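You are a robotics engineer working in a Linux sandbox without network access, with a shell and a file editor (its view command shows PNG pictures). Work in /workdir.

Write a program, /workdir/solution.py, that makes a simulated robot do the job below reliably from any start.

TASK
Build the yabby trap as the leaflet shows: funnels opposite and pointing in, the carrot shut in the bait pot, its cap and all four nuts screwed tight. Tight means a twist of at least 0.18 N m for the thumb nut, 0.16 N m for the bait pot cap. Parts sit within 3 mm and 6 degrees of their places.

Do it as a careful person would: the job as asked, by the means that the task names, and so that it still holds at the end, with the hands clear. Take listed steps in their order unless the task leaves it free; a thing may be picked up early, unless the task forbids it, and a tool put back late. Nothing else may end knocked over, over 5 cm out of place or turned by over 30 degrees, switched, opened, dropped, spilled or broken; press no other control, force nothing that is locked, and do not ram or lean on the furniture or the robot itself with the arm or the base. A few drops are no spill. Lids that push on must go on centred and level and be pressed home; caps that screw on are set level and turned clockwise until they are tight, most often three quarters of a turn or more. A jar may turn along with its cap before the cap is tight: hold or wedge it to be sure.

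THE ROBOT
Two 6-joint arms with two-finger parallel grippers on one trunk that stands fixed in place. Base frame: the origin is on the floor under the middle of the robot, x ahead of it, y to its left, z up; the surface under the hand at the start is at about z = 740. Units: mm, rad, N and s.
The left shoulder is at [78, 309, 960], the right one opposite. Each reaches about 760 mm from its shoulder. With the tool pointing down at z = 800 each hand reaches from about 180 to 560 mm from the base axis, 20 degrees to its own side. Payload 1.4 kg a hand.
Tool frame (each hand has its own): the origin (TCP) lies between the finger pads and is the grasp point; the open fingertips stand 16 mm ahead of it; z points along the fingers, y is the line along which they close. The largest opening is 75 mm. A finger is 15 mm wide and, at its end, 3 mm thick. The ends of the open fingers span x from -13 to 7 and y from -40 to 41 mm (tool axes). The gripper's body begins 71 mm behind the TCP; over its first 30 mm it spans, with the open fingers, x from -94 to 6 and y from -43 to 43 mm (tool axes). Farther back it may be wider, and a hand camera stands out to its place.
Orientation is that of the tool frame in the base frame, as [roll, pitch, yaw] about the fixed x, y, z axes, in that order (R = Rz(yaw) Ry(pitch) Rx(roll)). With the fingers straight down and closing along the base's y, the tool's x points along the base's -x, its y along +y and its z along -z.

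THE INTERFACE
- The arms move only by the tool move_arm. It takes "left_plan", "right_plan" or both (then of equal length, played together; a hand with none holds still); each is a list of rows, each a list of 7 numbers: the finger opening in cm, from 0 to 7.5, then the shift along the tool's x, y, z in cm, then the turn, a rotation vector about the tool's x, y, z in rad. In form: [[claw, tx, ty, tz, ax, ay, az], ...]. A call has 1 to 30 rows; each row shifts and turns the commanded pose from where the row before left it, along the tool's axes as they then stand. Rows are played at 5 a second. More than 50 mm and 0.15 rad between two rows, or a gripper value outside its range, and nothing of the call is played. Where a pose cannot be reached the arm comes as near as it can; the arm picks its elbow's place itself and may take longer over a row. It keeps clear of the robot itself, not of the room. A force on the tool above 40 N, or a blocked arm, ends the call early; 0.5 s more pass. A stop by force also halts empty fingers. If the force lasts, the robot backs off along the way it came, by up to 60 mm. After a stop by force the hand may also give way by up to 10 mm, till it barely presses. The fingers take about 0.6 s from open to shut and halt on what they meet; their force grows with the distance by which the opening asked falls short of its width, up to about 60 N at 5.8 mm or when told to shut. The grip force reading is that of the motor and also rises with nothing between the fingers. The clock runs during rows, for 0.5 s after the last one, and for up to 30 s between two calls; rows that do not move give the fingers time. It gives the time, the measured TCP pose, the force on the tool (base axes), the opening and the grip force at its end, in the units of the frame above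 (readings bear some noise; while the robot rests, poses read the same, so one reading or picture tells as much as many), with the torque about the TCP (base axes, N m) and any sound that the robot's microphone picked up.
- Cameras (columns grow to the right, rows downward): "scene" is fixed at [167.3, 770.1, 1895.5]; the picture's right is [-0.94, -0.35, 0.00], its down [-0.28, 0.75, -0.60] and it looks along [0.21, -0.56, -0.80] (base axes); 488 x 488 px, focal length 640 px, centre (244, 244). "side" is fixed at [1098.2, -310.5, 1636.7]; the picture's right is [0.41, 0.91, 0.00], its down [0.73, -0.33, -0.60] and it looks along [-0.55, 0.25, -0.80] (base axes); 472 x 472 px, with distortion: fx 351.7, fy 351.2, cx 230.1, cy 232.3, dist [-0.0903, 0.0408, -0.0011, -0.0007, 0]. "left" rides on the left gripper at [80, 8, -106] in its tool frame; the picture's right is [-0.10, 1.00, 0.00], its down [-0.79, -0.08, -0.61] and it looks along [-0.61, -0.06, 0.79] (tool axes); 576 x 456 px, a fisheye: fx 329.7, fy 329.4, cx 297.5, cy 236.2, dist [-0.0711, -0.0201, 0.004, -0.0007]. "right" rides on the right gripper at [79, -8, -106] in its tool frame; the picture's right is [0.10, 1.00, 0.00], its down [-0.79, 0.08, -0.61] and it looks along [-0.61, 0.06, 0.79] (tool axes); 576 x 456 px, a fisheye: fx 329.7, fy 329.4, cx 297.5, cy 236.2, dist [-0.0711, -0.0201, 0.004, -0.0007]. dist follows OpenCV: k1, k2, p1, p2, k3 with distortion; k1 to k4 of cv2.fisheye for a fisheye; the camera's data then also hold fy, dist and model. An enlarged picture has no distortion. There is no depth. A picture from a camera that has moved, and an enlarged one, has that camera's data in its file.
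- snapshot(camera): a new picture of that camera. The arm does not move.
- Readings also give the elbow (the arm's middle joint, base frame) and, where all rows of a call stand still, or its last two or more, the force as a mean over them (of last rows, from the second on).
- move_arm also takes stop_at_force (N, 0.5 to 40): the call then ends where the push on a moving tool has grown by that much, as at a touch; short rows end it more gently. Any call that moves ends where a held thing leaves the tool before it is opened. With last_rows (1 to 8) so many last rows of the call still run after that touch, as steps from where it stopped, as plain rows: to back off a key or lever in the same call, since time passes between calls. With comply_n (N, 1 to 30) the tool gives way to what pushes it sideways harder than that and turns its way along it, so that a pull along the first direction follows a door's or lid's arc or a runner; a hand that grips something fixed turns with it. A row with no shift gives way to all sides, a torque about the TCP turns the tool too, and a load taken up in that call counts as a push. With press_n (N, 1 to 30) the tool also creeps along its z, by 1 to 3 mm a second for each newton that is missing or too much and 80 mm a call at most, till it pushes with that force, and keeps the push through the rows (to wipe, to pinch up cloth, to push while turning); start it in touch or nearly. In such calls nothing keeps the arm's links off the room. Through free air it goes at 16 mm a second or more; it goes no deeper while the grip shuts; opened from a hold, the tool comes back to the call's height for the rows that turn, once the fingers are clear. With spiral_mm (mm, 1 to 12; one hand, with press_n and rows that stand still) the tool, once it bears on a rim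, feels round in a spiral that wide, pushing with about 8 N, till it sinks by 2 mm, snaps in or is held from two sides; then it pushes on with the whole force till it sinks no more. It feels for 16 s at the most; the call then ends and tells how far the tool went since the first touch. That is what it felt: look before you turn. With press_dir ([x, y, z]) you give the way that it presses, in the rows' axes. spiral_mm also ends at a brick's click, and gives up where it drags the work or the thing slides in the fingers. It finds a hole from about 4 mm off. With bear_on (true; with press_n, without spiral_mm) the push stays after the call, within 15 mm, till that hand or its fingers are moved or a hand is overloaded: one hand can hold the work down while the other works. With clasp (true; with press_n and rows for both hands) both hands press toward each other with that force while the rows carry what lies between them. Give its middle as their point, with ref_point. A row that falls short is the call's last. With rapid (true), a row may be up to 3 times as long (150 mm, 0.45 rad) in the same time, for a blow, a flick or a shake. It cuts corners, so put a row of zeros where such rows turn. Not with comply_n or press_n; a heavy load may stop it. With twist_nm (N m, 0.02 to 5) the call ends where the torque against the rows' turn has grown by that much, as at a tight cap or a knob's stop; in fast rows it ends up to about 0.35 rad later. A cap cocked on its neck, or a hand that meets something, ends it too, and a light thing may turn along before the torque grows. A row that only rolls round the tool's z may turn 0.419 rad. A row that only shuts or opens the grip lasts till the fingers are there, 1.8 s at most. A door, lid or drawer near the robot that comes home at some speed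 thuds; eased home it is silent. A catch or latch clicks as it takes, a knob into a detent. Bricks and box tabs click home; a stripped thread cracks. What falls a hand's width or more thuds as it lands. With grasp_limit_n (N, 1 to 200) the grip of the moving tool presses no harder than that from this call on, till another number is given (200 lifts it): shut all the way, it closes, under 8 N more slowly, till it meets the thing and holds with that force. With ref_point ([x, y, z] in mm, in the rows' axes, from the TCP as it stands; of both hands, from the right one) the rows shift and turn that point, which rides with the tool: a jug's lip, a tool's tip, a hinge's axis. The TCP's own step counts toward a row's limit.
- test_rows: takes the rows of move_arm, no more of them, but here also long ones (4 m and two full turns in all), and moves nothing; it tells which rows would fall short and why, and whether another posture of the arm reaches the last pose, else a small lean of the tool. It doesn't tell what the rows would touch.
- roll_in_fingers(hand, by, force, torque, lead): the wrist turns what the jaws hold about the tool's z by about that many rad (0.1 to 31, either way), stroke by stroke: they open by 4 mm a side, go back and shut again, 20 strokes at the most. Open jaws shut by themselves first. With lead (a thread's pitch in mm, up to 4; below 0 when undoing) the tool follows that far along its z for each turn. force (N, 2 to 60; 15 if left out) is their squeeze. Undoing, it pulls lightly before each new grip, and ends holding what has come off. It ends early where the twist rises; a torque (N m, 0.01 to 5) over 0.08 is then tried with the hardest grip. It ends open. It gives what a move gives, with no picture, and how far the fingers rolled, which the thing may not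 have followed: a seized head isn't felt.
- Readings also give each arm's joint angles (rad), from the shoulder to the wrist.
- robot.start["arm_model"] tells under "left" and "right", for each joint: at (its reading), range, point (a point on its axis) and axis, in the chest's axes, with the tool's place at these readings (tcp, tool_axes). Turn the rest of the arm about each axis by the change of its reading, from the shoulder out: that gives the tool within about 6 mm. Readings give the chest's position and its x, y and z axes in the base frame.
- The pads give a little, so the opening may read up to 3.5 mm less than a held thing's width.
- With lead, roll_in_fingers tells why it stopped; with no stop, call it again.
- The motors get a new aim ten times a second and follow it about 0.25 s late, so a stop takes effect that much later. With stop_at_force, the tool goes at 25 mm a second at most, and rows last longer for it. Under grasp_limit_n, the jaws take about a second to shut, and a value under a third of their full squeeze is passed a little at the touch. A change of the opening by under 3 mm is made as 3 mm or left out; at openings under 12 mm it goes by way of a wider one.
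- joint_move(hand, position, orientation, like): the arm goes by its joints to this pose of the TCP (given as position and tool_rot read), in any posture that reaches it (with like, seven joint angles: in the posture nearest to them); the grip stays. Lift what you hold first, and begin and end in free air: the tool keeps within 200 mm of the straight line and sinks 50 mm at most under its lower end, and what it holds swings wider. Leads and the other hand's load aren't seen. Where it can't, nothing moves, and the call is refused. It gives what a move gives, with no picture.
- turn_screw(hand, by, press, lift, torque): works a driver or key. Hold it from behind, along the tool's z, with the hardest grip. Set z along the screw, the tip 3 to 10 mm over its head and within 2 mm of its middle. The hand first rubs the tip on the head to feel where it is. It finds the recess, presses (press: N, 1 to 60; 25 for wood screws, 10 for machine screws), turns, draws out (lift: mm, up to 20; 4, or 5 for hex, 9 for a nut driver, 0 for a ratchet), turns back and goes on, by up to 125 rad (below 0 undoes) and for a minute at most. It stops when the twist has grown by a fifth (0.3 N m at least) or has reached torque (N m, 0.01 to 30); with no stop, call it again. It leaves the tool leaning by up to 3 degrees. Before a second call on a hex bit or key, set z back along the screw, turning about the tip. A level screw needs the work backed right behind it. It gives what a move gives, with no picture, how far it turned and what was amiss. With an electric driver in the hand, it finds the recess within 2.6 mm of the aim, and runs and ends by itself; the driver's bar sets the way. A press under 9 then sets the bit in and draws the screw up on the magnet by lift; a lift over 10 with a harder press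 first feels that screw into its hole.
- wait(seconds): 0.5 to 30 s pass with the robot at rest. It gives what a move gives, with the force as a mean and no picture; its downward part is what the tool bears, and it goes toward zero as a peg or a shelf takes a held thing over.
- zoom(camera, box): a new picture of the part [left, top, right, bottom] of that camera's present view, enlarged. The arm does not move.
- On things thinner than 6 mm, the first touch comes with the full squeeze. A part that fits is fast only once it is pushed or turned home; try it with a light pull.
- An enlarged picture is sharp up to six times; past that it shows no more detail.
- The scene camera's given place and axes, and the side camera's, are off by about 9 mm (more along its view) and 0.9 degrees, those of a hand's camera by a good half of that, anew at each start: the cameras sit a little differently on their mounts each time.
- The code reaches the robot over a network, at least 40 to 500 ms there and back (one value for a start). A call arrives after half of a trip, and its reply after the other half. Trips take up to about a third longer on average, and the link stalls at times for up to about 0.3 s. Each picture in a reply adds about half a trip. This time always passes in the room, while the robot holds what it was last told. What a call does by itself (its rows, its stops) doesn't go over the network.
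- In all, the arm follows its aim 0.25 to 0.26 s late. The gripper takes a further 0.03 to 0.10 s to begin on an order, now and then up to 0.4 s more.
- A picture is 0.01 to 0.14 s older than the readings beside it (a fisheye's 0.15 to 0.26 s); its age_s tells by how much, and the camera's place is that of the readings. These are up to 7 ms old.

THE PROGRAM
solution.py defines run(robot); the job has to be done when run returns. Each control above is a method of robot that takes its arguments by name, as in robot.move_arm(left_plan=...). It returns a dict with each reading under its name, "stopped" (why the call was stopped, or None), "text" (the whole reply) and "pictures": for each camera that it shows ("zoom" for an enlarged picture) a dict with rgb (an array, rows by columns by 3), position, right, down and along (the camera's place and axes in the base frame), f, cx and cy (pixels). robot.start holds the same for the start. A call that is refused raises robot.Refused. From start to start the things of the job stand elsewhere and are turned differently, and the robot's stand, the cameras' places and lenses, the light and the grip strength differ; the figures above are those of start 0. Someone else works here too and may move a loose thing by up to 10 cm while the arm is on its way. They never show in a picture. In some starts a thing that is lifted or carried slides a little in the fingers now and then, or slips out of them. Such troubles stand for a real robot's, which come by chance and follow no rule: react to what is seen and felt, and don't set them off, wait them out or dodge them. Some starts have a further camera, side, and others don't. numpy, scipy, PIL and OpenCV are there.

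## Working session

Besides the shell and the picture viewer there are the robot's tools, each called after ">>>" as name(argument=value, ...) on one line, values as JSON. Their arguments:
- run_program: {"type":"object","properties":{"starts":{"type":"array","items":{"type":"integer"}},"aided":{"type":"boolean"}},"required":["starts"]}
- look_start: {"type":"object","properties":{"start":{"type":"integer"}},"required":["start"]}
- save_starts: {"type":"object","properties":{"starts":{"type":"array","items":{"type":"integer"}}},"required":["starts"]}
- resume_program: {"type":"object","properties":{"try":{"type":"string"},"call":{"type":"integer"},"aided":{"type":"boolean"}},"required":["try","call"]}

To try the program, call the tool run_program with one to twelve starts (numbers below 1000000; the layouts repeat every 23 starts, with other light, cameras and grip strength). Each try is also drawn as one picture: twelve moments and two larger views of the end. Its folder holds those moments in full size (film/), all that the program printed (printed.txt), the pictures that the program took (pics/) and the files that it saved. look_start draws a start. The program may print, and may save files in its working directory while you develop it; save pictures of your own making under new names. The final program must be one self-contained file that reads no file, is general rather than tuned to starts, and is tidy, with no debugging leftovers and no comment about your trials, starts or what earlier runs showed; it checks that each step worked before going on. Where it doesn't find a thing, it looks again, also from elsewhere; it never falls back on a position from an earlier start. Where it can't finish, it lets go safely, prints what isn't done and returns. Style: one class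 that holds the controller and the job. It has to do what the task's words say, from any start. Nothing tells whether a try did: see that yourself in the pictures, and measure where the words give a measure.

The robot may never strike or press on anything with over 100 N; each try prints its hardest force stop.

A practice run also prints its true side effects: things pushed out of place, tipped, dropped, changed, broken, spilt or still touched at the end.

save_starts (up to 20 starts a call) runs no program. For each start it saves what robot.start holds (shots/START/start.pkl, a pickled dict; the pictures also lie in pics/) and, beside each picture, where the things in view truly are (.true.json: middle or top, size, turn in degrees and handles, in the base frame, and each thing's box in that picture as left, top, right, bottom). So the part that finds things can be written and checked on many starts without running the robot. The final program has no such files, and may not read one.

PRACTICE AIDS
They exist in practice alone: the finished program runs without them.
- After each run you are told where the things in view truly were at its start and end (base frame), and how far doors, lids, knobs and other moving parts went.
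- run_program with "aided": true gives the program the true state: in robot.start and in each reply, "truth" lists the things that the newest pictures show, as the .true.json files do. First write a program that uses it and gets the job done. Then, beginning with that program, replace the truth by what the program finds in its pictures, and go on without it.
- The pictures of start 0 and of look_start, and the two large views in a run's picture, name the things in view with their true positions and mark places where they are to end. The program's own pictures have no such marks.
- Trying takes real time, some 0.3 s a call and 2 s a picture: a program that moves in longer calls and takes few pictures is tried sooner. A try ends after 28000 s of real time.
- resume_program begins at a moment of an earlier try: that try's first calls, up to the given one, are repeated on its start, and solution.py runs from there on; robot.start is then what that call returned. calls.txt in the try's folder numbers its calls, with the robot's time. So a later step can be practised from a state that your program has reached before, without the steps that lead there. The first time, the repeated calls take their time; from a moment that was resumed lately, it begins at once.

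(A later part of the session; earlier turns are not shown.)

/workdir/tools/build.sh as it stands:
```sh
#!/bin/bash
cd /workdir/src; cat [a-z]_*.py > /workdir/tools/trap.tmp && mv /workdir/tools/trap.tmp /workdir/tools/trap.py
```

```bash
cd /workdir; cat src/b_vision.py | grep -n "hub_shows" -A32 | head -60; grep -n "TOPPLING\|RIGHTING" -r src; sed -n '/^TOPPLING/,/^$/p;/^RIGHTING/,/^$/p' src/a_geometry.py; cat solution.py; cat src/d_find.py
```

```text
251:def hub_shows(picture, nut):
252-    """Whether the top of a nut at a pose (camera axes) has the step of the hub, which belongs underneath."""
253-    x, y, z = inverse(nut)[:3, 3]
254-    bearings = spin(2, math.atan2(y, x) + np.linspace(-1.2, 1.2, 81))
255-    spokes = carry(nut @ bearings, [(radius, 0, NUT_HEIGHT) for radius in np.arange(4.75, 9.3, 0.25)])
256-    shade = np.log(sample(picture, picture["rgb"], spokes) + 30.0)
257-    shade = cv2.GaussianBlur(shade, (0, 0), sigmaX=0.7, sigmaY=4)
258-    bends = length(shade[:, :-6] - 2 * shade[:, 3:-3] + shade[:, 6:])
259-    return z > 0.4 * math.hypot(x, y) and np.median(bends.max(1)) > 0.21
260-
261-
262-def disc(diameter):
263-    return cv2.getStructuringElement(cv2.MORPH_ELLIPSE, (int(diameter / CELL) // 2 * 2 + 1,) * 2)
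264-
265-
266-def sample(picture, channels, points):
267-    """The values of a picture's channels at points (camera axes)."""
268-    pixels = project(picture, points).astype(np.float32)
269-    return cv2.remap(np.ascontiguousarray(channels), pixels[..., 0], pixels[..., 1], cv2.INTER_LINEAR)
270-
271-
272-def top_view(picture, eye, height):
273-    """A picture laid out on a level plane over the table, and which of the CELLS it shows."""
274-    points = carry(inverse(eye) @ shift(z=TABLE + height), CELLS)
275-    return sample(picture, picture["rgb"], points), in_picture(picture, points)
276-
277-
278-def paleness(picture, eye, height):
279-    """How much the cells of a top view stand out from what is round them as a post's bare metal does."""
280-    rgb, seen = top_view(picture, eye, height)
281-    red, _, blue = np.moveaxis(rgb.astype(np.float32) + 6, -1, 0)
282-    pale = cv2.morphologyEx(cv2.GaussianBlur((blue - red) / (blue + red), (0, 0), 1.2), cv2.MORPH_TOPHAT, disc(39))
283-    bright = cv2.GaussianBlur(blue, (0, 0), 1.5)
src/b_vision.py:298:    middles, yaws = CELLS[peaks] + [0, 0, TABLE + TOPPLING["post"][0]], yaws[way[peaks]]
src/a_geometry.py:410:TOPPLING = {"carrot": (14.5, 24.3, (0, 0.17, PI / 2)), "post": (11.0, POST_HEIGHT / 2, (0, 0.08, PI / 2)),
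src/a_geometry.py:420:    radius, middle, _ = TOPPLING.get(kind, (0, 0, ()))
src/a_geometry.py:534:RIGHTING = {"carrot": [hold(grasps([(0, 35, 0)], BOTH_WAYS, ANY_TILT), 28, 54, 35, 20)],
src/d_find.py:16:            height, sigmas[2] = TOPPLING[part.kind][1], 0.26
src/d_find.py:179:            if part.kind in TOPPLING and part.parent is None and self.pose(part)[2, 2] < 0.7:
src/e_handle.py:205:        pose, tilts = self.pose(part), np.array(TOPPLING[part.kind][2])
src/e_handle.py:213:        for local, hold in itertools.product(alike, RIGHTING[part.kind]):
TOPPLING = {"carrot": (14.5, 24.3, (0, 0.17, PI / 2)), "post": (11.0, POST_HEIGHT / 2, (0, 0.08, PI / 2)),
            "nut": (13.1, NUT_HEIGHT / 2, (0.15, 0.35, PI / 2, 1.74, PI))}
TRUNK = (block((-70, -440, 770), (160, 440, 862)), drum(45, 860, 1900),
         drum(62, 860, 990, shift(60, 300)), drum(62, 860, 990, shift(60, -300)))
SQUARE = block((-127, -127, 0), (127, 127, ROD_TOP))
LAYER = block((-200, -900, TABLE), (1000, 900, TABLE + ROD_TOP))

RIGHTING = {"carrot": [hold(grasps([(0, 35, 0)], BOTH_WAYS, ANY_TILT), 28, 54, 35, 20)],
            "post": [hold(grasps([(0, 80, 0)], BOTH_WAYS, ANY_TILT), 22, 48, 35)],
            "nut": [hold(grasps([(0, 0, 0), (0, NUT_HEIGHT, 0)], np.add.outer(BOTH_WAYS, [0, -0.4, 0.4]).ravel(),
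                                ANY_TILT), 24, 42, 35),
                    hold(grasps([(0, NUT_HEIGHT / 2, 0)], [0], ANY_TILT[::2], leans=(-PI / 2, PI / 2)), 11, 32, 35)]}
MIDDLE = np.eye(4)[None]
# In the leaflet's order.  The rim's handle runs along the funnel walls.
SEATS = {"carrot": seats(MIDDLE, 20, ALL_ROUND, POT_TOP), "cap": seats(MIDDLE, 43, ALL_ROUND, POT_TOP, 5),
         "post": seats(CORNERS, SOCKET_FLOOR, ALL_ROUND[::6], ROD_TOP),
         "mesh wall": seats(SLOTS[1::2], 0, BOTH_WAYS, POST_TOP), "funnel wall": seats(SLOTS[::2], 0, [0], POST_TOP),
         "rim": seats(MIDDLE, POST_TOP, BOTH_WAYS, ROD_TOP), "nut": seats(CORNERS, 135.5, ALL_ROUND, ROD_TOP, 5.5)}
THREADS = {"nut": SimpleNamespace(pitch=1.0, tight=360.0, grasp=grasps([(0, 11.5, 0)], [0], [0], 0)[0][0]),
           "cap": SimpleNamespace(pitch=4.0, tight=280.0, grasp=grasps([(0, 17, 0)], [0], [0], 0)[0][0])}
import sys; sys.path.insert(0,'/workdir/tools')
from dev import *
_hub=trap.hub_shows
def hub(picture,nut):
    x,y,z=inverse(nut)[:3,3]
    spokes=carry(nut@spin(2,math.atan2(y,x)+np.linspace(-1.2,1.2,81)),[(r,0,NUT_HEIGHT) for r in np.arange(4.75,9.3,0.25)])
    shade=cv2.GaussianBlur(np.log(sample(picture,picture["rgb"],spokes)+30.0),(0,0),sigmaX=0.7,sigmaY=4)
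    v=np.median(length(shade[:,:-6]-2*shade[:,3:-3]+shade[:,6:]).max(1))
    ME[0].log('HUB %.2f'%v); print('hub %.2f'%v,end='; '); return _hub(picture,nut)
trap.hub_shows=hub
def run(robot):
    s=Dev(robot); s.persist(s.survey)
    def step(nut):
        s.search(); print('found tilt %.0f'%np.degrees(np.arccos(s.pose(nut)[2,2].clip(-1,1))),end='; ')
        s.recheck(); s.set_aside(nut,s.pose(s.base)[None])
    nuts=sorted([p for p in s.parts if p.kind=='nut'],key=lambda p:abs(out_from('right',s.pose(p))-330))
    for turns,nut in ((2,nuts[0]),(1,nuts[1]),(1,nuts[0])):
        try:
            print('\nTEST',turns,end=': '); s.log('TEST',turns); nut.strayed=False
            s.rebase(nut,None,s.pose(nut)@tilted('nut',PI),[1e-4,1e-4,1e-4,3,3,.05])
            for _ in range(4):
                if s.pose(nut)[2,2]<(.7 if turns==2 else -.7): s.turn_over(nut)
            s.rest('right'); s.lose(nut,''); s.persist(step,nut); s.close_up('right',s.outline(nut))
        except Setback as e: print('FAILED',e); s.persist(s.recover)
    print(s.ncall)

    # -------------------------------------------------------------- finding the parts

    def missing(self, kind=None):
        return [part for part in self.parts if not part.known and kind in (None, part.kind)
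                and part is not self.leaflet]

    def suppose(self, camera, part, point, yaw, tilt):
        """Believes a part to rest on the table or in the base, with its mark on a camera's line of sight to a point.

        The mark of a part that has toppled is its middle.
        """
        sign, eye = MARKS[part.kind], self.pose(self.cameras[camera])[:3, 3]
        height, posture, sigmas = sign.height, tilted(part.kind, tilt), np.array(sign.sigmas)
        if tilt:
            height, sigmas[2] = TOPPLING[part.kind][1], 0.26
        if self.base.known and np.abs(carry(inverse(self.pose(self.base)), [point])[0, :2]).max() < 127:
            posture, sigmas = shift(z=7) @ posture, sigmas + [0.08, 0.08, 0, 0, 0, 3]
        x, y, _ = eye + (point - eye) * (TABLE + (posture @ shift(z=height))[2, 3] - eye[2]) / (point - eye)[2]
        self.rebase(part, None, on_table(x, y, yaw) @ posture, sigmas, inverse(posture))
        pose = self.relation(self.cameras[camera], part)[0]
        across = np.linalg.svd([inverse(pose)[:3, 3] - [0, 0, height]])[2][1:] @ adjoint(shift(z=-height))[3:]
        self.learn(self.cameras[camera], part, pose, across.T @ across / sign.doubt ** 2)

    def is_new(self, picture, part, point, yaw, tilt):
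        """Whether a part with its mark at a point would be in plain view, and not be one of those known."""
        camera, place = picture["camera"], on_table(*point[:2], yaw) @ tilted(part.kind, tilt)
        eye = self.pose(self.cameras[camera])
        points = carry(inverse(eye), np.vstack([point, carry(place, part.shape.edges[:, 0])]))
        scenery = self.scenery(camera, part, eye)
        shown = in_picture(picture, points) & ~hidden(points, scenery.solids, scenery.balls)
        farthest, apart = 830 if part.kind == "rim" else 750, 0 if tilt or part.strayed and part.kind in ROUND else 18
        return (shown[0] and shown.mean() > 0.6 and min(out_from(hand, place) for hand in SIDE) < farthest
                and room_between(self.solids(), np.c_[[point], 0]) > apart)

    def confirm(self, camera, part, point, yaw, tilt):
        """Tests a guess in an enlarged picture; a part that fits is known from then on."""
        hint, trials = part.local, []
        self.suppose(camera, part, point, yaw, tilt)
        picture = self.close_up(camera, self.outline(part), 3 * MARKS[part.kind].doubt + 8)
        postures = [(yaw, tilt)] if tilt else [(yaw + turn, 0.0) for turn in MARKS[part.kind].yaws]
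        if part.strayed and part.kind in ("carrot", "nut"):
            postures += [(turn, PI / 2) for turn in ALL_ROUND[::2]]
        for posture in postures:
            self.suppose(camera, part, point, *posture)
            fit = self.match(picture, part)
            if part.kind == "rim" and fit is not None and not handle_shows(picture, fit.pose):
                fit = None
            trials.append((proof(fit, part.kind, tilt > 0) - 0.03 * (posture[1] - tilt), posture, fit))
        merit, posture, fit = max(trials, key=lambda trial: trial[:2])
        if merit < MARKS[part.kind].least:
            part.local = hint
            return False
        self.suppose(camera, part, point, *posture)
        self.learn(self.cameras[camera], part, fit.seen, fit.information)
        part.known = True
        return True

    def seek_wall(self, picture, wall):
        """Seeks a wall round the place where it fell, by the edges that the other walls do not account for."""
        hint, trials = wall.local, []
        others = [self.match(picture, part) for part in self.parts if part.known and "wall" in part.kind]
        taken = np.vstack([fit.pixels for fit in others if fit is not None] + [(-9, -9)])
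        for along, across, lean in itertools.product((-40, 40), range(-45, 46, 15), (-0.4, -0.2, 0, 0.2, 0.4)):
            guess = hint @ shift(along, across, 16) @ spin(0, lean)
            self.rebase(wall, None, guess, ASKEW)
            fit = self.match(picture, wall)
            if fit is not None:
                new = length(fit.pixels[:, None] - taken).min(1) > 5
                trials.append((fit.agrees @ new - (1 - fit.agrees).sum() - 0.3 * fit.surprise ** 2, guess, fit))
        merit, guess, fit = max(trials, default=(0, hint, None), key=lambda trial: trial[0])
        wall.local = hint
        if merit > 24:
            self.rebase(wall, None, guess, ASKEW)
            self.learn(self.cameras[picture["camera"]], wall, fit.seen, fit.information)
            wall.known = True

    def fill_rack(self):
        """Believes the walls to stand in the rack, the mesh walls first and the funnels facing away from them."""
        for wall, slot in zip([part for part in self.parts if "wall" in part.kind], RACK_SLOTS):
            self.rebase(wall, self.rack, slot, RACKED)
            wall.known = True

    def orient_rack(self):
        """Turns the rack round if the pictures of the survey show the funnels on its other side."""
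        rings = RACK_SLOTS[2:] @ shift(0, 10, WALL_HEIGHT / 2) @ spin(0, PI / 2)
        funnels, shown = carry(rings, np.c_[circle(29), np.zeros(24)]), np.zeros(2)
        for (picture, eye), way in itertools.product(self.views, (0, 1)):
            points = carry(inverse(eye) @ self.pose(self.rack) @ spin(2, way * PI), funnels)
            shown[way] += likeness(sample(picture, picture["rgb"], points), "orange")[in_picture(picture, points)].sum()
        if shown[1] > shown[0]:
            self.rebase(self.rack, None, self.pose(self.rack) @ spin(2, PI), [1e-4, 1e-4, 0.01, 3, 3, 0.05])
            self.fill_rack()

    def find_leaflet(self):
        """Seeks the leaflet, which has to be kept clear of, behind the rack in the pictures of the survey."""
        leaflet, guess, best = self.leaflet, self.pose(self.rack) @ shift(265, -155), 0.62
        spread = np.diag(np.square([0.005, 0.005, 0.15, 70, 70, 5]))
        for picture, eye in self.views:
            if in_picture(picture, carry(inverse(eye) @ guess, leaflet.shape.edges[:, 0])).mean() > 0.7:
                fit = fit_edges(picture, leaflet.shape, inverse(eye) @ guess, spread, OPEN_VIEW)
                if fit is not None and fit.match > best:
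                    leaflet.local, leaflet.known, best = eye @ fit.pose, True, fit.match

    def look(self, camera):
        """Takes a picture, gets the camera's bearings from the base, and tries what may be a missing part."""
        picture = self.picture(camera)
        if self.base.known:
            self.measure(picture, self.base, 0.55)
        for kind in MARKS:
            eye, rates = self.relation(None, self.cameras[camera])
            sure = np.trace(rates[:3] @ self.covariance @ rates[:3].T) < 0.016 ** 2
            if not self.missing(kind) or not (sure or kind == "base"):
                continue
            failures, strayed = 0, self.missing(kind)[0].strayed
            alike = [(self.pose(part) @ part.shape.solids[0][0], part.shape.solids[0][1]) for part in self.parts
                     if part.known and part.kind in (*ROUND, "base") and kind in ROUND]
            for guess in guesses(picture, eye, kind, alike, strayed):
                sought = self.missing(kind)
                if sought and failures < 4 + 2 * strayed and self.is_new(picture, sought[0], *guess):
                    failures += not self.confirm(camera, sought[0], *guess)
            if kind == "rack" and self.rack.known:
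                self.fill_rack()
        for part in self.missing():
            if part.strayed and "wall" in part.kind and camera in SIDE:
                self.seek_wall(picture, part)
        if sure and self.table_depth is None:
            self.views.append((dict(picture, features={}), eye))

    def look_out(self, hand, bearing, pitch):
        """Looks over the table from high up, at a bearing from the shoulder that counts outward."""
        side = SIDE[hand]
        pose = shift(60, 300 * side) @ spin(2, bearing * side) @ shift(130 + 280 * pitch, 0, 990 + 200 * pitch)
        if self.arms[hand].load is None:
            self.arms[hand].claw = 75.0
            if self.travel(hand, pose @ spin(1, -pitch) @ DOWN):
                self.look(hand)

    def look_from_outside(self):
        for camera in sorted(set(self.cameras) - set(SIDE)):
            self.look(camera)

    def search(self, kind=None):
        """Looks, from one place after another, until no part (of a kind) is missing."""
        for camera in sorted(self.cameras, key=lambda camera: camera in SIDE):
            if self.missing(kind):
                self.look(camera)
        for round_ in range(16):
            if not self.missing(kind):
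                return
            hint = self.missing(kind)[0].local
            hands = [hand for hand in SIDE if self.arms[hand].load is None]
            hands.sort(key=lambda hand: out_from(hand, hint))
            if round_ % 4 == 3 or not hands:
                self.look_from_outside()
            elif round_ % 4 < 2 and hint[2, 3]:
                hand = hands[0] if round_ < 8 else hands[-1]
                tools = self.viewpoints(hand, hint[:3, 3], (270, 420))[0]
                self.arms[hand].claw = 75.0
                if any(self.travel(hand, tool) for tool in tools[:4]):
                    self.look(hand)
            else:
                for hand in hands:
                    self.look_out(hand, self.random.uniform(-0.8, 1.2), self.random.uniform(0.2, 0.6))
        if self.missing(kind):
            raise Setback(f"the {self.missing(kind)[0].kind} is nowhere to be seen")

    def recheck(self):
        """Finds the loose parts again that the fixed cameras show to have gone, and rights those that have toppled."""
        pictures = [self.picture(camera) for camera in sorted(set(self.cameras) - set(SIDE))]
        for part in self.parts:
            if part.known and part.parent is None and part.kind in HOLDS:
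                fits = [(self.match(picture, part), picture["camera"]) for picture in pictures]
                fits = [(fit.match, camera) for fit, camera in fits if fit is not None]
                if fits and max(fits)[0] < 0.5 and not any(self.see(camera, part) for _, camera in fits):
                    print(f"Setback: {self.lose(part, 'has been moved')}.")
        self.search()
        for part in self.parts * 4:
            if part.kind in TOPPLING and part.parent is None and self.pose(part)[2, 2] < 0.7:
                self.turn_over(part)

    def calibrate(self, hand):
        """Looks at the base from postures that differ widely, to learn the errors of an arm."""
        joints = self.viewpoints(hand, carry(self.pose(self.base), [(0, 0, 40)])[0], (250, 450))[1]
        visited = [self.true_joints(hand)]
        for _ in range(2 if len(joints) else 0):
            visited.append(joints[np.argmax(length(joints[:, None] - visited).min(1))])
            if self.travel(hand, self.stand(hand) @ links(hand, visited[-1])[6] @ self.arms[hand].tool.local):
                self.look(hand)

    def survey(self):
        """Finds the parts and the table's edge, and calibrates the arms and cameras on the way."""
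        for hand, arm in self.arms.items():
            self.measure(dict(self.lenses[hand], camera=hand), arm.tool)
            self.look_out(hand, 0.0, 0.4)
            self.look_out(hand, 0.7, 0.4)
        self.look_from_outside()
        self.search("base")
        for hand in SIDE:
            self.look_out(hand, -0.7, 0.25)
            self.calibrate(hand)
            self.look_out(hand, 0.3, 0.3)
        self.search()
        self.orient_rack()
        self.find_leaflet()
        things = np.vstack([self.outline(part) for part in self.parts if part is not self.leaflet])
        self.table_depth, self.views = table_depth(self.views, things), []
```

```bash
cd /workdir; sed -i 's/np.median(bends.max(1)) > 0.21/np.median(bends.max(1)) > 0.17/' src/b_vision.py; tools/build.sh; cat tools/dev.py; cat /tmp/mn3.py; ls runs/053_start370/*.pkl; tail -30 runs/053_start370/log.txt
```

```text
"""development wrapper: logging, overlays, truth"""
import sys,os,pickle,time,copy,functools,traceback
import trap
trap.cv2.setNumThreads(1)
from trap import *
np.set_printoptions(precision=1,suppress=True,linewidth=220)
KIND={'yabby trap base':'base','corner post':'post','mesh wall':'mesh wall','funnel wall':'funnel wall','carrot chunk':'carrot','top rim':'rim','thumb nut':'nut','bait pot cap':'cap'}
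def overlay(picture,fit,s=1):
    im=np.ascontiguousarray(picture['rgb']).copy()
    if s!=1: im=cv2.resize(im,None,fx=s,fy=s,interpolation=cv2.INTER_CUBIC)
    if fit is not None:
        for u,a in zip(fit.pixels,fit.agrees):
            cv2.circle(im,(int((u[0]+.5)*s*8-4),int((u[1]+.5)*s*8-4)),10,(0,255,0) if a>.4 else (255,0,255),-1,cv2.LINE_AA,3)
    return im
_fit=trap.fit_edges
LAST={}
def logged_fit(picture,model,expected,spread,scenery):
    t=time.process_time(); fit=_fit(picture,model,expected,spread,scenery); LAST.update(fit=fit,expected=expected,spread=spread,scenery=scenery,t=time.process_time()-t); return fit
trap.fit_edges=logged_fit
LOG=[None]
def brief(v):
    if isinstance(v,Body): return v.kind+'@%d,%d'%tuple(ME[0].pose(v)[:2,3])
    if isinstance(v,np.ndarray):
        if v.shape==(4,4): return 'P(%.0f %.0f %.0f y%.0f t%.0f)'%(*v[:3,3],np.degrees(heading(v)),np.degrees(np.arccos(min(1,abs(v[2,2])))))
        return str(v.ravel()) if v.size<=12 else 'A%s'%(v.shape,)
    if isinstance(v,SimpleNamespace):
        if hasattr(v,'grasp'): return 'choice(%s tilt %.0f at %s goal %s cost %.2f)'%(v.hand,np.degrees(np.arccos(-v.grasp[2,2])),v.grasp[:3,3],brief(getattr(v,'goal',None)),getattr(v,'cost',0))
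        return 'ns'
    if isinstance(v,(list,tuple)): return '['+' '.join(map(brief,v))+']'
    if isinstance(v,float): return '%.2f'%v
    if callable(v): return v.__name__
    return str(v)
ME=[None]
class Dev(TrapBuilder):
    drop_in=None; nfit=0; ncall=0; dump=True; depth=0; saving=True; check=True
    def __init__(s,robot):
        ME[0]=s; super().__init__(robot)
    def log(s,*a):
        if LOG[0] is None: LOG[0]=open('log.txt','w',buffering=1)
        print('%4d %4.0f'%(s.ncall,s.reply['time']),' '*s.depth,*a,file=LOG[0])
    def call(s,control,**k):
        s.ncall+=1; key=[n for n in k if n.endswith('_plan') and s.arms[n[:-5]].load is not None]
        if s.drop_in is not None and key and len(k[key[0]])>s.drop_in:
            h=key[0][:-5]; rows=(k[key[0]]+[[0]*7]*3)[:s.drop_in+3]
            rows=[[min(7.5,s.arms[h].gap/10+1.2) if i>=s.drop_in else row[0],*row[1:]] for i,row in enumerate(rows)]
            super().call(control,**{key[0]:rows+[[rows[-1][0]]+[0]*6]*2}); s.ncall+=1
            super().call(control,**{key[0]:[[0]*7]*2}); s.drop_in=None; r='INJECTED the held thing left the tool'
        else:
            if s.drop_in is not None and key: s.drop_in-=len(k[key[0]])
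            r=super().call(control,**k)
        if r: s.log('STOPPED',control,r)
        extra=[l for l in s.reply['text'].split('\n') if l and not l.startswith(('left','right','chest','time'))]
        extra=[l for l in extra if not l.startswith(('stops so far','stopped in'))]+[l for l in s.reply['text'].split('\n') if 'reach' in l and l not in extra]
        if extra: s.log('TEXT',*extra)
        return r
    def picture(s,camera,box=None):
        s.ncall+=1; p=super().picture(camera,box); p['n']=s.ncall; return p
    def match(s,picture,body):
        fit=super().match(picture,body); s.nfit+=1
        txt='none' if fit is None else 'match %.2f level %.2f n %d surprise %.1f stout %.1f move %s'%(fit.match,fit.level_match,fit.points,fit.surprise,0,twist(inverse(LAST['expected'])@fit.pose)*[57.3,57.3,57.3,1,1,1])
        s.log('fit %d %s %s %s%s'%(s.nfit,picture['camera'],body.kind,txt,' LOW' if fit is not None and (fit.match<.45 or fit.surprise>6) else ''))
        if s.dump:
            os.makedirs('fits',exist_ok=True); h=picture['camera']; n=picture.get('n',0)
            if not os.path.exists('fits/p%d%s.pkl'%(n,h)):
                pic={k:v for k,v in picture.items() if k not in('features','rgb')}; pic['jpg']=cv2.imencode('.jpg',np.ascontiguousarray(picture['rgb']),[1,93,cv2.IMWRITE_JPEG_SAMPLING_FACTOR,cv2.IMWRITE_JPEG_SAMPLING_FACTOR_444])[1]
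                pickle.dump(pic,open('fits/p%d%s.pkl'%(n,h),'wb'))
            pickle.dump(dict(pic='p%d%s'%(n,h),kind=body.kind,built=[(p.kind,p.seat) for p in s.parts if p.done],camera=s.pose(s.cameras[h]),world=s.pose(body),**LAST),open('fits/%d.pkl'%s.nfit,'wb'))
        return fit
    def show(s,h,tag=''):
        a=s.arms[h]; r=s.reply
        s.log(tag,h[0],'tcp',s.tool(h)[:3,3],'lag',np.round((a.aim-a.joints)*1000).astype(int),'F',r[h+'_force'],'T',r[h+'_ft_torque'],'gap',r[h+'_finger_gap'],r[h+'_grip_force'])
    def follow(s,hand,path,*a,**k):
        r=super().follow(hand,path,*a,**k)
        if not k.get('free',True): s.show(hand,'pushed miss %s'%(links(hand,s.true_joints(hand))[6]-links(hand,np.array(path)[-1])[6])[:3,3])
        return r
    def grip(s,hand,claw,*a,**k):
        r=super().grip(hand,claw,*a,**k); s.show(hand,'grip %.0f'%claw); return r
    def survey(s):
        if s.table_depth is None: super().survey()
    def persist(s,step,*a):
        r=super().persist(step,*a)
        if s.saving: s.save('s%d'%s.ncall)
        return r
    def state(s):
        for h,a in s.arms.items(): s.log(h,'root',twist(shift(-60,-300*SIDE[h],-960)@s.pose(a.root))*[1e3,1e3,1e3,1,1,1],'off',a.errors[0]*1000,'flex',a.errors[2]*1000,'back',a.errors[3]*1000,'sag',a.sag*1000,'tool',twist(a.tool.local)*[1e3,1e3,1e3,1,1,1],'mount',twist(inverse(a.mount)@s.cameras[h].local)*[1e3,1e3,1e3,1,1,1])
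    def beliefs(s):
        out=[]
        for p in s.parts:
            e=p.shape.edges[:,:2].reshape(-1,3); c=carry(s.pose(p),[(e.min(0)+e.max(0))/2])[0]
            out.append((p.kind,p.known,c.tolist(),float(np.degrees(heading(s.pose(p))))))
        return out
    def save(s,name='state'):
        d={k:v for k,v in s.__dict__.items() if k not in('robot',)}; d['reply']={k:v for k,v in s.reply.items() if k!='pictures'}
        d['lenses']={c:{k:v for k,v in p.items() if k!='features'} for c,p in s.lenses.items()}; d['beliefs_']=s.beliefs()
        pickle.dump(d,open(name+'.pkl','wb')); s.log('SAVED',name); s.state()
    @classmethod
    def load(cls,robot,path):
        s=cls.__new__(cls); s.__dict__.update(pickle.load(open(path,'rb'))); s.robot=robot; ME[0]=s; s.depth=0
        for b in s.bodies: b.shape=SHAPES.get(b.kind)
        for p in s.parts:
            if p.done and p.kind!='carrot': s.base.shape=joined(s.base.shape,p.shape,shift(z=-SEATS[p.kind].sinks)@p.seat)
        return s
def wrap_method(name):
    def method(s,*a,**k):
        s.log('>',name,*map(brief,a),*['%s=%s'%(n,brief(v)) for n,v in k.items()]); s.depth+=1; t=time.process_time()
        try: r=getattr(super(Dev,s),name)(*a,**k)
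        except Setback as e:
            s.depth-=1; s.log('<',name,'SETBACK',e); raise
        s.depth-=1; t=time.process_time()-t
        if r is not None or t>3: s.log('<',name,brief(r),'cpu %.0f'%t if t>3 else '')
        return r
    method.__name__=name; setattr(Dev,name,method)
for name in 'look look_out search confirm calibrate rest go view take release put_down set_aside plan_haul haul hand_over wiggle aim_at lower insert stands_twist screw height_over_seat place_base draw_rim_nearer fetch mount recover put_away recheck lose tap_in is_caught has_entered thread_on rock_in turn_over press_again seek_wall'.split():
    if hasattr(TrapBuilder,name): wrap_method(name)
def load_fit(run,n):
    d=pickle.load(open(f'{run}/fits/{n}.pkl','rb'))
    if isinstance(d['pic'],str): d['pic']=pickle.load(open(f"{run}/fits/{d['pic']}.pkl",'rb'))
    d['pic']['rgb']=cv2.imdecode(d['pic']['jpg'],1); return d
import sys; sys.path.insert(0,'/workdir/tools')
from mock0 import *
n=19; os.chdir('/tmp/mockn%d'%n); LOG[0]=None
s=pickle.load(open('/tmp/mockn%d.pkl'%n,'rb')); ME[0]=s; nuts=[p for p in s.parts if p.kind=='nut']; nut=nuts[0]
for p in nuts[1:]: p.local=on_table(700,-600)
for x,y in ((280,-400),(340,-300),(440,-260),(500,-400),(560,-200),(600,-450)):
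    out=[]
    for yaw in ALL_ROUND[::2]:
        s.rebase(nut,None,on_table(x,y,yaw)@tilted('nut',PI/2),np.ones(6)*1e-3)
        spots,c=(f[:3] for f in s.free_spots(nut,s.pose(s.base)[None]))
        goals=(spots[:,None,None]@spin(2,ALL_ROUND[::2,None])@[tilted('nut',t) for t in (.15,.35)]).reshape(-1,4,4)
        ch=s.choose_grasp(nut,RIGHTING['nut'],goals,35); out.append('  - ' if ch is None else '%4.1f'%ch.cost)
    print(x,y,' '.join(out),flush=True)
runs/053_start370/s139.pkl
runs/053_start370/s221.pkl
runs/053_start370/s256.pkl
runs/053_start370/s53.pkl
 256  391   fit 472 side rim match 0.99 level 0.98 n 59 surprise 1.2 stout 0.0 move [ 0.1  0.1  0.1 -0.  -0.5  1.5]
 256  391   fit 473 scene cap none
 256  391   fit 474 side cap match 0.96 level 0.88 n 14 surprise 1.4 stout 0.0 move [-0.   0.   0.1  0.6 -0.4  1.3]
 256  391   fit 475 scene carrot match 0.99 level 0.82 n 10 surprise 0.9 stout 0.0 move [ 0.  -0.  -0.  -0.2 -0.1 -0. ]
 256  391   fit 476 side carrot match 0.99 level 0.78 n 11 surprise 0.7 stout 0.0 move [-0.  -0.   0.1  0.7 -0.2 -0.1]
 256  391   fit 477 scene nut match 0.99 level 0.91 n 13 surprise 1.0 stout 0.0 move [ 0.  -0.  -0.  -0.4 -0.1  0. ]
 256  391   fit 478 side nut match 0.97 level 0.89 n 13 surprise 1.4 stout 0.0 move [-0.  -0.   0.1  1.9 -0.2  0.9]
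 256  391   fit 479 scene nut none
 256  391   fit 480 side nut none
 256  391   fit 481 scene nut none
 256  391   fit 482 side nut match 0.96 level 0.88 n 13 surprise 1.3 stout 0.0 move [-0.   0.   0.1  0.3  0.1  1. ]
 256  391   fit 483 scene nut match 0.99 level 0.91 n 13 surprise 1.2 stout 0.0 move [-0.   0.   0.   0.   0.1 -0. ]
 256  391   fit 484 side nut match 0.98 level 0.89 n 13 surprise 1.5 stout 0.0 move [-0.  -0.   0.1  0.7  1.3  0.6]
 256  391   fit 485 scene post match 0.71 level 0.59 n 23 surprise 0.4 stout 0.0 move [ 0.  0.  0. -0. -0. -0.]
 256  391   fit 486 side post match 0.72 level 0.76 n 17 surprise 1.8 stout 0.0 move [-0.  -0.   0.3 -2.9  0.9  0.1]
 256  391   fit 487 scene post match 0.70 level 0.60 n 25 surprise 0.2 stout 0.0 move [ 0. -0.  0. -0. -0. -0.]
 256  391   fit 488 side post match 0.78 level 0.75 n 18 surprise 1.5 stout 0.0 move [ 0.  -0.   0.3 -2.3  0.9  0.1]
 256  391   fit 489 scene post match 0.63 level 0.51 n 25 surprise 0.2 stout 0.0 move [ 0. -0. -0. -0.  0. -0.]
 256  391   fit 490 side post match 0.79 level 0.73 n 22 surprise 1.7 stout 0.0 move [ 0.  -0.   0.3 -1.9 -1.3  0.4]
 256  391   fit 491 scene post match 0.85 level 0.59 n 16 surprise 2.2 stout 0.0 move [-0.   0.  -0.1  1.2 -0.5 -0.2]
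 256  391   fit 492 side post match 0.89 level 0.82 n 20 surprise 0.2 stout 0.0 move [ 0.   0.   0.  -0.   0.   0.1]
 256  391   > search
 256  391   > turn_over nut@470,344
 256  391   < turn_over SETBACK the nut has toppled where it cannot be righted
 256  391  < recheck SETBACK the nut has toppled where it cannot be righted
 256  391  > recover
 256  391   > search
 256  391  SAVED s256
 256  391  left root [ -4.5 -12.7  -0.1  -6.2  -0.2   1.9] off [ 15.3   0.    3.8 -61.5  40.7   4.2] flex [0.  0.9 0.3 5.  3.8 0. ] back [-2.3 -0.4 -0.2 -0.1 -0.6 -0.4] sag [ 1.   2.  -3.1  2.5  0.1  0.1] tool [-0.1  0.3 -0.  -0.5 -0.3 -2.1] mount [ 2.9  7.2  4.1  0.3 -1.3 -0.2]
 256  391  right root [  1.5 -10.6  -0.1   0.6  -2.3   1.2] off [-17.5   2.2   2.3 -15.2 -34.5  45. ] flex [ 0.   0.8  0.8  7.8  4.8 -0. ] back [-3.1 -0.4 -0.3 -0.5 -0.6 -0.5] sag [ 2.2 -0.2 -3.1  3.3  0.2 -1.4] tool [-0.8 -1.3  0.7 -0.8 -0.2 -1. ] mount [-0.6 -4.4 -0.5 -6.1 -2.1  7.2]
```

```bash
cd /workdir; sed -n '395,546p' src/a_geometry.py
```

```text
            line = line * [1, side, 1]
            edges += [[*ends, (-1, outward * 0.01, 1), (1, 0, -1), (1, 1, 1)] for ends in zip(line, line[1:])]
    return shape(edges, [])


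SHAPES = {"base": base_shape(), "post": post_shape(), "mesh wall": wall_shape(False),
          "funnel wall": wall_shape(True), "rack": rack_shape(), "rim": rim_shape(), "leaflet": leaflet_shape(),
          "fingers": fingers_shape(75),
          "nut": round_shape(((6.9, 0), (13.1, 2.4), (13.1, NUT_HEIGHT)), "brass", 0.4),
          "cap": round_shape(((25.9, 0), (25.9, 22.7), (24.2, 24.4)), "orange", 0.2),
          "carrot": round_shape(((13.0, 0), (14.6, 9.4), (14.5, 47.5), (13.6, 48.6)), "orange", 0.3)}
KIT = {"base": 1, "rack": 1, "leaflet": 1, "rim": 1, "cap": 1, "carrot": 1, "nut": 4, "post": 4,
       "mesh wall": 2, "funnel wall": 2}
ROUND = ("nut", "cap", "carrot")
# Half width and half height of the parts that can topple, and the tilts at which they may be set down.
TOPPLING = {"carrot": (14.5, 24.3, (0, 0.17, PI / 2)), "post": (11.0, POST_HEIGHT / 2, (0, 0.08, PI / 2)),
            "nut": (13.1, NUT_HEIGHT / 2, (0.15, 0.35, PI / 2, 1.74, PI))}
TRUNK = (block((-70, -440, 770), (160, 440, 862)), drum(45, 860, 1900),
         drum(62, 860, 990, shift(60, 300)), drum(62, 860, 990, shift(60, -300)))
SQUARE = block((-127, -127, 0), (127, 127, ROD_TOP))
LAYER = block((-200, -900, TABLE), (1000, 900, TABLE + ROD_TOP))


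def tilted(kind, tilt):
    """The pose of a part that touches the table at a tilt, with its middle over the origin."""
    radius, middle, _ = TOPPLING.get(kind, (0, 0, ()))
    return shift(z=radius * abs(math.sin(tilt)) + middle * abs(math.cos(tilt))) @ spin(1, tilt) @ shift(z=-middle)


def room_between(solids, balls, far=45.0):
    """The least room, up to a far limit, between the solids and the balls (last two axes)."""
    flat = balls.reshape(-1, 4)
    room = np.full(len(flat), far)
    for pose, half in solids:
        extent = np.abs(pose[:3, :3]) @ half[:3] + far
        near = np.flatnonzero(flat[:, 2] - flat[:, 3] < pose[2, 3] + extent[2])
        for axis in (1, 0):
            near = near[np.abs(flat[near, axis] - pose[axis, 3]) - flat[near, 3] < extent[axis]]
        if len(near):
            beyond = np.abs((flat[near, :3] - pose[:3, 3]) @ (pose[:3, :3] @ SLABS.T)) - half
            distance = np.maximum(length(np.maximum(beyond[:, :3], 0)), beyond.max(1))
            room[near] = np.minimum(room[near], distance - flat[near, 3])
    return room.reshape(balls.shape[:-1]).min(-1)


def room_to_balls(others, balls):
    """The least room between two sets of balls; the second may have further leading axes."""
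    square = ((balls[..., :3] ** 2).sum(-1)[..., None] - 2 * balls[..., :3] @ others[:, :3].T
              + (others[:, :3] ** 2).sum(-1))
    return (np.sqrt(np.maximum(square, 0)) - others[:, 3] - balls[..., 3:]).min((-1, -2))


def hidden(points, solids, balls):
    """Which points (camera axes) lie behind the solids or the balls."""
    distance = length(points)
    rays = points / distance[:, None]
    depth = rays @ balls[:, :3].T
    aside = length(balls[:, :3]) ** 2 - depth ** 2
    covered = ((aside < balls[:, 3] ** 2) & (depth > 0) & (depth < distance[:, None] + balls[:, 3] / 2)).any(1)
    for pose, half in solids:
        normals = pose[:3, :3] @ SLABS.T
        inner = half - 0.4
        if half[3] == half[0]:
            inner = inner * [0.92, 0.92, 1, 0.92, 0.92]
        rate, middle = rays @ normals + 1e-9, pose[:3, 3] @ normals
        first, second = (middle - inner) / rate, (middle + inner) / rate
        enter, leave = np.minimum(first, second).max(1), np.maximum(first, second).min(1)
        covered |= (enter < leave) & (leave > 0) & (enter < distance)
    return covered


# ------------------------------------------------------------------ how the parts are held and where they go

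PAD = np.array([[1.0, 0.0, 9.0]])
BACK_OFF = 60.0
# The lines of sight from between the pads to the hand's camera, on a part and backed off from it.
SIGHT = np.vstack([chain(PAD[0], (80, 0, -106 - back), 6)[3:] for back in (0, BACK_OFF)])
UPRIGHT_REACH = 438.0
GRIPPED = (0.012, 0.025, 0.012, 1.2, 0.5, 1.2)  # sigmas of a part's place in the fingers that have just shut
SLIDE = (0.01, 0.03, 0.01, 1.0, 0.1, 2.0)  # sigmas of its creep in them
SQUAT = (0.3, 0.3, 0.3, 0.5, 1.0, 0.8)  # how much of both is left for a round part, which hardly swings
NUDGE = (0, 0, 0.002, 0.5, 0.5, 0)  # sigmas of the base's creep on the table
STRAY = (0.001, 0.001, 0.002, 0.4, 0.4, 0.15)  # sigmas of what the filter may miss about a standing part
ON_ROD = (0.004, 0.004, 0.26, 0.5, 0.5, 3.5)  # sigmas of a post that may not be in its socket
RACKED = (0.04, 0.002, 0.006, 2, 1.5, 0.7)  # sigmas of a wall's place in its slot of the rack
ASKEW = (0.1, 0.04, 0.06, 30, 7, 8)  # sigmas of a wall that has fallen back onto the rack
ALL_ROUND, BOTH_WAYS = np.arange(24) * PI / 12, (0, PI)
TILTS = np.radians([0, 10, 20, 30, 37, 44, 50])
WALL_PINCH = WALL_HEIGHT - 9


def grasps(points, yaws, tilts, best_tilt=None, leans=(0.0,)):
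    """Tool poses in a part's axes that put the pads on one of the points (x, z, cost), and their costs."""
    rows = np.array([(*point, yaw, tilt, lean) for point in points for yaw in yaws for tilt in tilts for lean in leans])
    x, z, cost, yaw, tilt, lean = rows.T
    poses = spin(2, yaw) @ shift(x, 0, z) @ spin(0, lean) @ spin(1, -tilt) @ DOWN @ shift(*-PAD[0])
    return poses, cost + 2 * lean ** 2 + (0 if best_tilt is None else 2 * (tilt - best_tilt) ** 2)


def hold(grasp_set, width, opening, lift, squeeze=200, clear_of=()):
    """A way to hold a part: the grasps, the fingers' gap on it and before it, and how far it is first lifted."""
    poses, costs = grasp_set
    hands = np.vstack([hand_balls(hand, opening) for hand in SIDE])
    room = np.min([room_between(clear_of, carry_balls(poses @ shift(z=-back), hands)) for back in (0, 30, 60)], 0)
    return SimpleNamespace(grasps=poses[room > 6], costs=(costs + 3 / room)[room > 6], width=width, opening=opening,
                           lift=lift, squeeze=squeeze)


def by_the_tips(usual):
    """A hold with the part nearer to the ends of the fingers, which reaches a little farther."""
    return SimpleNamespace(**dict(vars(usual), grasps=usual.grasps @ shift(4.5, 0, -5.4)))


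def seats(places, height, yaws, contact, sinks=0.0):
    """Place by place, the poses on the base at which a part is let go.

    With them go the height at which it first touches and how far it sinks afterwards.
    """
    poses = (places @ shift(z=height))[:, None] @ spin(2, np.array(yaws, float))
    return SimpleNamespace(places=poses, contact=contact, rise=contact + 25 - poses[0, 0, 2, 3], sinks=sinks)


WALL_HOLD = hold(grasps([(x, WALL_PINCH, abs(x) / 80) for x in (0, -25, 25, -50, -70)], BOTH_WAYS, TILTS[:6], 0.35),
                 3, 26, 45)
HOLDS = {"nut": hold(grasps([(0, 10, 0), (0, 12.2, 0.3)], ALL_ROUND, TILTS, 0), 24, 48, 35),
         "cap": hold(grasps([(0, 17, 0)], ALL_ROUND, TILTS, 0), 51, 75, 35),
         "upright cap": hold(grasps([(0, 17, 0)], ALL_ROUND, [0], 0), 51, 75, 35),
         "carrot": hold(grasps([(0, 45, 0)], ALL_ROUND, TILTS, 0), 28, 54, 35, 20),
         "post": hold(grasps([(0, 80, 0), (0, 95, 0.2), (0, 105, 0.5)], ALL_ROUND[::6], np.r_[TILTS, 0.98, 1.08], 0.45),
                      22, 48, 30),
         "mesh wall": WALL_HOLD, "funnel wall": WALL_HOLD,
         "give wall": hold(grasps([(-70, WALL_PINCH, 0)], BOTH_WAYS, TILTS[4:5], 0), 3, 26, 45),
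         "take wall": hold(grasps([(-50, WALL_PINCH, 0)], BOTH_WAYS, TILTS[5:6], 0), 3, 30, 0),
         "rim": hold(grasps([(x, GRIP_HEIGHT, abs(x) / 60) for x in (0, -10)], BOTH_WAYS, TILTS[:6], 0.2,
                            np.radians(np.arange(-50, 51, 10))), 25, 48, 30),
         "wire": hold(grasps([(x, GRIP_HEIGHT - 1, 0) for x in (-60, -80)], BOTH_WAYS, TILTS, 0.5), 5, 34, 0),
         "base": hold(grasps([(0, 36, 0)], ALL_ROUND, TILTS, 0.5), 43, 75, 0, clear_of=SHAPES["base"].solids[1:])}
ANY_TILT = np.radians(np.arange(-180, 180, 2.5))
# Holds for toppled parts; a nut on its edge can be taken by its knurl or by its faces.
RIGHTING = {"carrot": [hold(grasps([(0, 35, 0)], BOTH_WAYS, ANY_TILT), 28, 54, 35, 20)],
            "post": [hold(grasps([(0, 80, 0)], BOTH_WAYS, ANY_TILT), 22, 48, 35)],
            "nut": [hold(grasps([(0, 0, 0), (0, NUT_HEIGHT, 0)], np.add.outer(BOTH_WAYS, [0, -0.4, 0.4]).ravel(),
                                ANY_TILT), 24, 42, 35),
                    hold(grasps([(0, NUT_HEIGHT / 2, 0)], [0], ANY_TILT[::2], leans=(-PI / 2, PI / 2)), 11, 32, 35)]}
MIDDLE = np.eye(4)[None]
# In the leaflet's order.  The rim's handle runs along the funnel walls.
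SEATS = {"carrot": seats(MIDDLE, 20, ALL_ROUND, POT_TOP), "cap": seats(MIDDLE, 43, ALL_ROUND, POT_TOP, 5),
         "post": seats(CORNERS, SOCKET_FLOOR, ALL_ROUND[::6], ROD_TOP),
         "mesh wall": seats(SLOTS[1::2], 0, BOTH_WAYS, POST_TOP), "funnel wall": seats(SLOTS[::2], 0, [0], POST_TOP),
         "rim": seats(MIDDLE, POST_TOP, BOTH_WAYS, ROD_TOP), "nut": seats(CORNERS, 135.5, ALL_ROUND, ROD_TOP, 5.5)}
THREADS = {"nut": SimpleNamespace(pitch=1.0, tight=360.0, grasp=grasps([(0, 11.5, 0)], [0], [0], 0)[0][0]),
           "cap": SimpleNamespace(pitch=4.0, tight=280.0, grasp=grasps([(0, 17, 0)], [0], [0], 0)[0][0])}
```

```bash
cd /workdir; grep -n "TEST\|turn_over\|confirm\|HUB\|lose\|put_down\|> take" runs/053_start370/log.txt | cut -c1-220 | tail -70; cat runs/053_start370/printed.txt | tail -20
```

```text
207:  86  138    > confirm scene nut@358,-123 [355.50 -124.00 747.00] 0.00 0.00
221:  87  138    < confirm True 
249:  89  138   > take nut@359,-119 choice(right tilt 0 at [ 0.7  0.7 19. ] goal P(360 -120 740 y-23 t0) cost 0.92)
252:  91  144    HUB 0.45
284:  93  144   > turn_over nut@358,-119
285:  93  144    > take nut@358,-119 choice(right tilt 130 at [-6.3  0.  -6.6] goal P(357 -115 755 y120 t80) cost 18.33)
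290: 100  159    > put_down right P(357 -115 755 y120 t80)
298: 108  172   < turn_over None cpu 4
299: 108  172   > turn_over nut@353,-116
300: 108  172    > take nut@353,-116 choice(right tilt 75 at [-8.4  0.  15.7] goal P(359 -122 744 y63 t20) cost 4.55)
305: 115  189    > put_down right P(359 -122 744 y63 t20)
317: 124  204     HUB 0.03
320: 124  204   > take nut@357,-121 choice(right tilt 0 at [ 0.9 -0.5 19. ] goal P(360 -120 740 y63 t0) cost 0.89)
323: 127  209    HUB 0.06
325: 129  211    HUB 0.07
327: 131  214   > put_down right P(360 -120 740 y63 t0)
335: 139  223    HUB 0.05
340: 140  223  TEST 1
341: 140  223  > turn_over nut@250,-196
342: 140  223   > take nut@250,-196 choice(right tilt 132 at [-6.   0.  -6.8] goal P(260 -174 755 y90 t80) cost 18.64)
355: 148  240   > put_down right P(260 -174 755 y90 t80)
367: 156  253  < turn_over None cpu 6
370: 157  259  > lose nut@258,-169 
371: 157  259  < lose the nut  
375: 158  259    > confirm scene nut@258,-169 [256.50 -176.50 747.00] 0.00 0.00
389: 159  259    < confirm True 
416: 161  259   > turn_over nut@257,-169
417: 161  259    > take nut@257,-169 choice(right tilt 40 at [-6.6  0.  18.7] goal P(260 -159 742 y-89 t9) cost 2.56)
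424: 167  272    > put_down right P(260 -159 742 y-89 t9)
434: 175  285     HUB 0.73
435: 175  285    < put_down SETBACK the nut lies upside down
436: 175  285   < turn_over SETBACK the nut lies upside down
467: 177  285   > turn_over nut@259,-161
468: 177  285    > take nut@259,-161 choice(right tilt 132 at [-6.   0.  -6.8] goal P(260 -154 755 y91 t80) cost 18.46)
475: 184  303    > put_down right P(260 -154 755 y91 t80)
483: 192  315   < turn_over None cpu 6
484: 192  315   > turn_over nut@260,-152
485: 192  315    > take nut@260,-152 choice(right tilt 37 at [-6.3  0.  18.9] goal P(260 -159 742 y-110 t9) cost 2.47)
492: 199  329    > put_down right P(260 -159 742 y-110 t9)
500: 207  341     HUB 0.04
503: 207  341   > take nut@260,-158 choice(right tilt 0 at [-1.   0.3 19. ] goal P(260 -160 740 y-133 t0) cost 0.97)
506: 209  343    HUB 0.07
508: 211  346    HUB 0.07
510: 213  349   > put_down right P(260 -160 740 y-133 t0)
518: 221  358    HUB 0.04
523: 222  358  TEST 1
524: 222  358  > turn_over nut@360,-118
525: 222  358   > take nut@360,-118 choice(right tilt 153 at [-5.   0.  -7.5] goal P(357 -125 755 y-117 t80) cost 18.47)
530: 228  372   > put_down right P(357 -125 755 y-117 t80)
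540: 237  386  < turn_over None cpu 4
543: 238  391  > lose nut@355,-129 
544: 238  391  < lose the nut  
548: 239  391    > confirm scene nut@355,-129 [467.23 340.56 747.00] 0.00 0.00
562: 240  391    < confirm True 
589: 242  391   > turn_over nut@470,344
590: 242  391   < turn_over SETBACK the nut has toppled where it cannot be righted
621: 244  391   > turn_over nut@470,344
622: 244  391   < turn_over SETBACK the nut has toppled where it cannot be righted
653: 246  391   > turn_over nut@470,344
654: 246  391   < turn_over SETBACK the nut has toppled where it cannot be righted
685: 248  391   > turn_over nut@470,344
686: 248  391   < turn_over SETBACK the nut has toppled where it cannot be righted
717: 250  391   > turn_over nut@470,344
718: 250  391   < turn_over SETBACK the nut has toppled where it cannot be righted
749: 252  391   > turn_over nut@470,344
750: 252  391   < turn_over SETBACK the nut has toppled where it cannot be righted
781: 254  391   > turn_over nut@470,344
782: 254  391   < turn_over SETBACK the nut has toppled where it cannot be righted
813: 256  391   > turn_over nut@470,344
814: 256  391   < turn_over SETBACK the nut has toppled where it cannot be righted

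TEST 2: found tilt 0; hub 0.45; Setback: the nut lies upside down.
found tilt 180; hub 0.03; hub 0.06; hub 0.07; hub 0.05; 
TEST 1: found tilt 90; hub 0.73; Setback: the nut lies upside down.
found tilt 180; hub 0.04; hub 0.07; hub 0.07; hub 0.04; 
TEST 1: found tilt 90; Setback: the nut has toppled where it cannot be righted.
found tilt 90; Setback: the nut has toppled where it cannot be righted.
found tilt 90; Setback: the nut has toppled where it cannot be righted.
found tilt 90; Setback: the nut has toppled where it cannot be righted.
found tilt 90; Setback: the nut has toppled where it cannot be righted.
found tilt 90; Setback: the nut has toppled where it cannot be righted.
found tilt 90; Setback: the nut has toppled where it cannot be righted.
found tilt 90; Setback: the nut has toppled where it cannot be righted.
FAILED the nut has toppled where it cannot be righted
256
```

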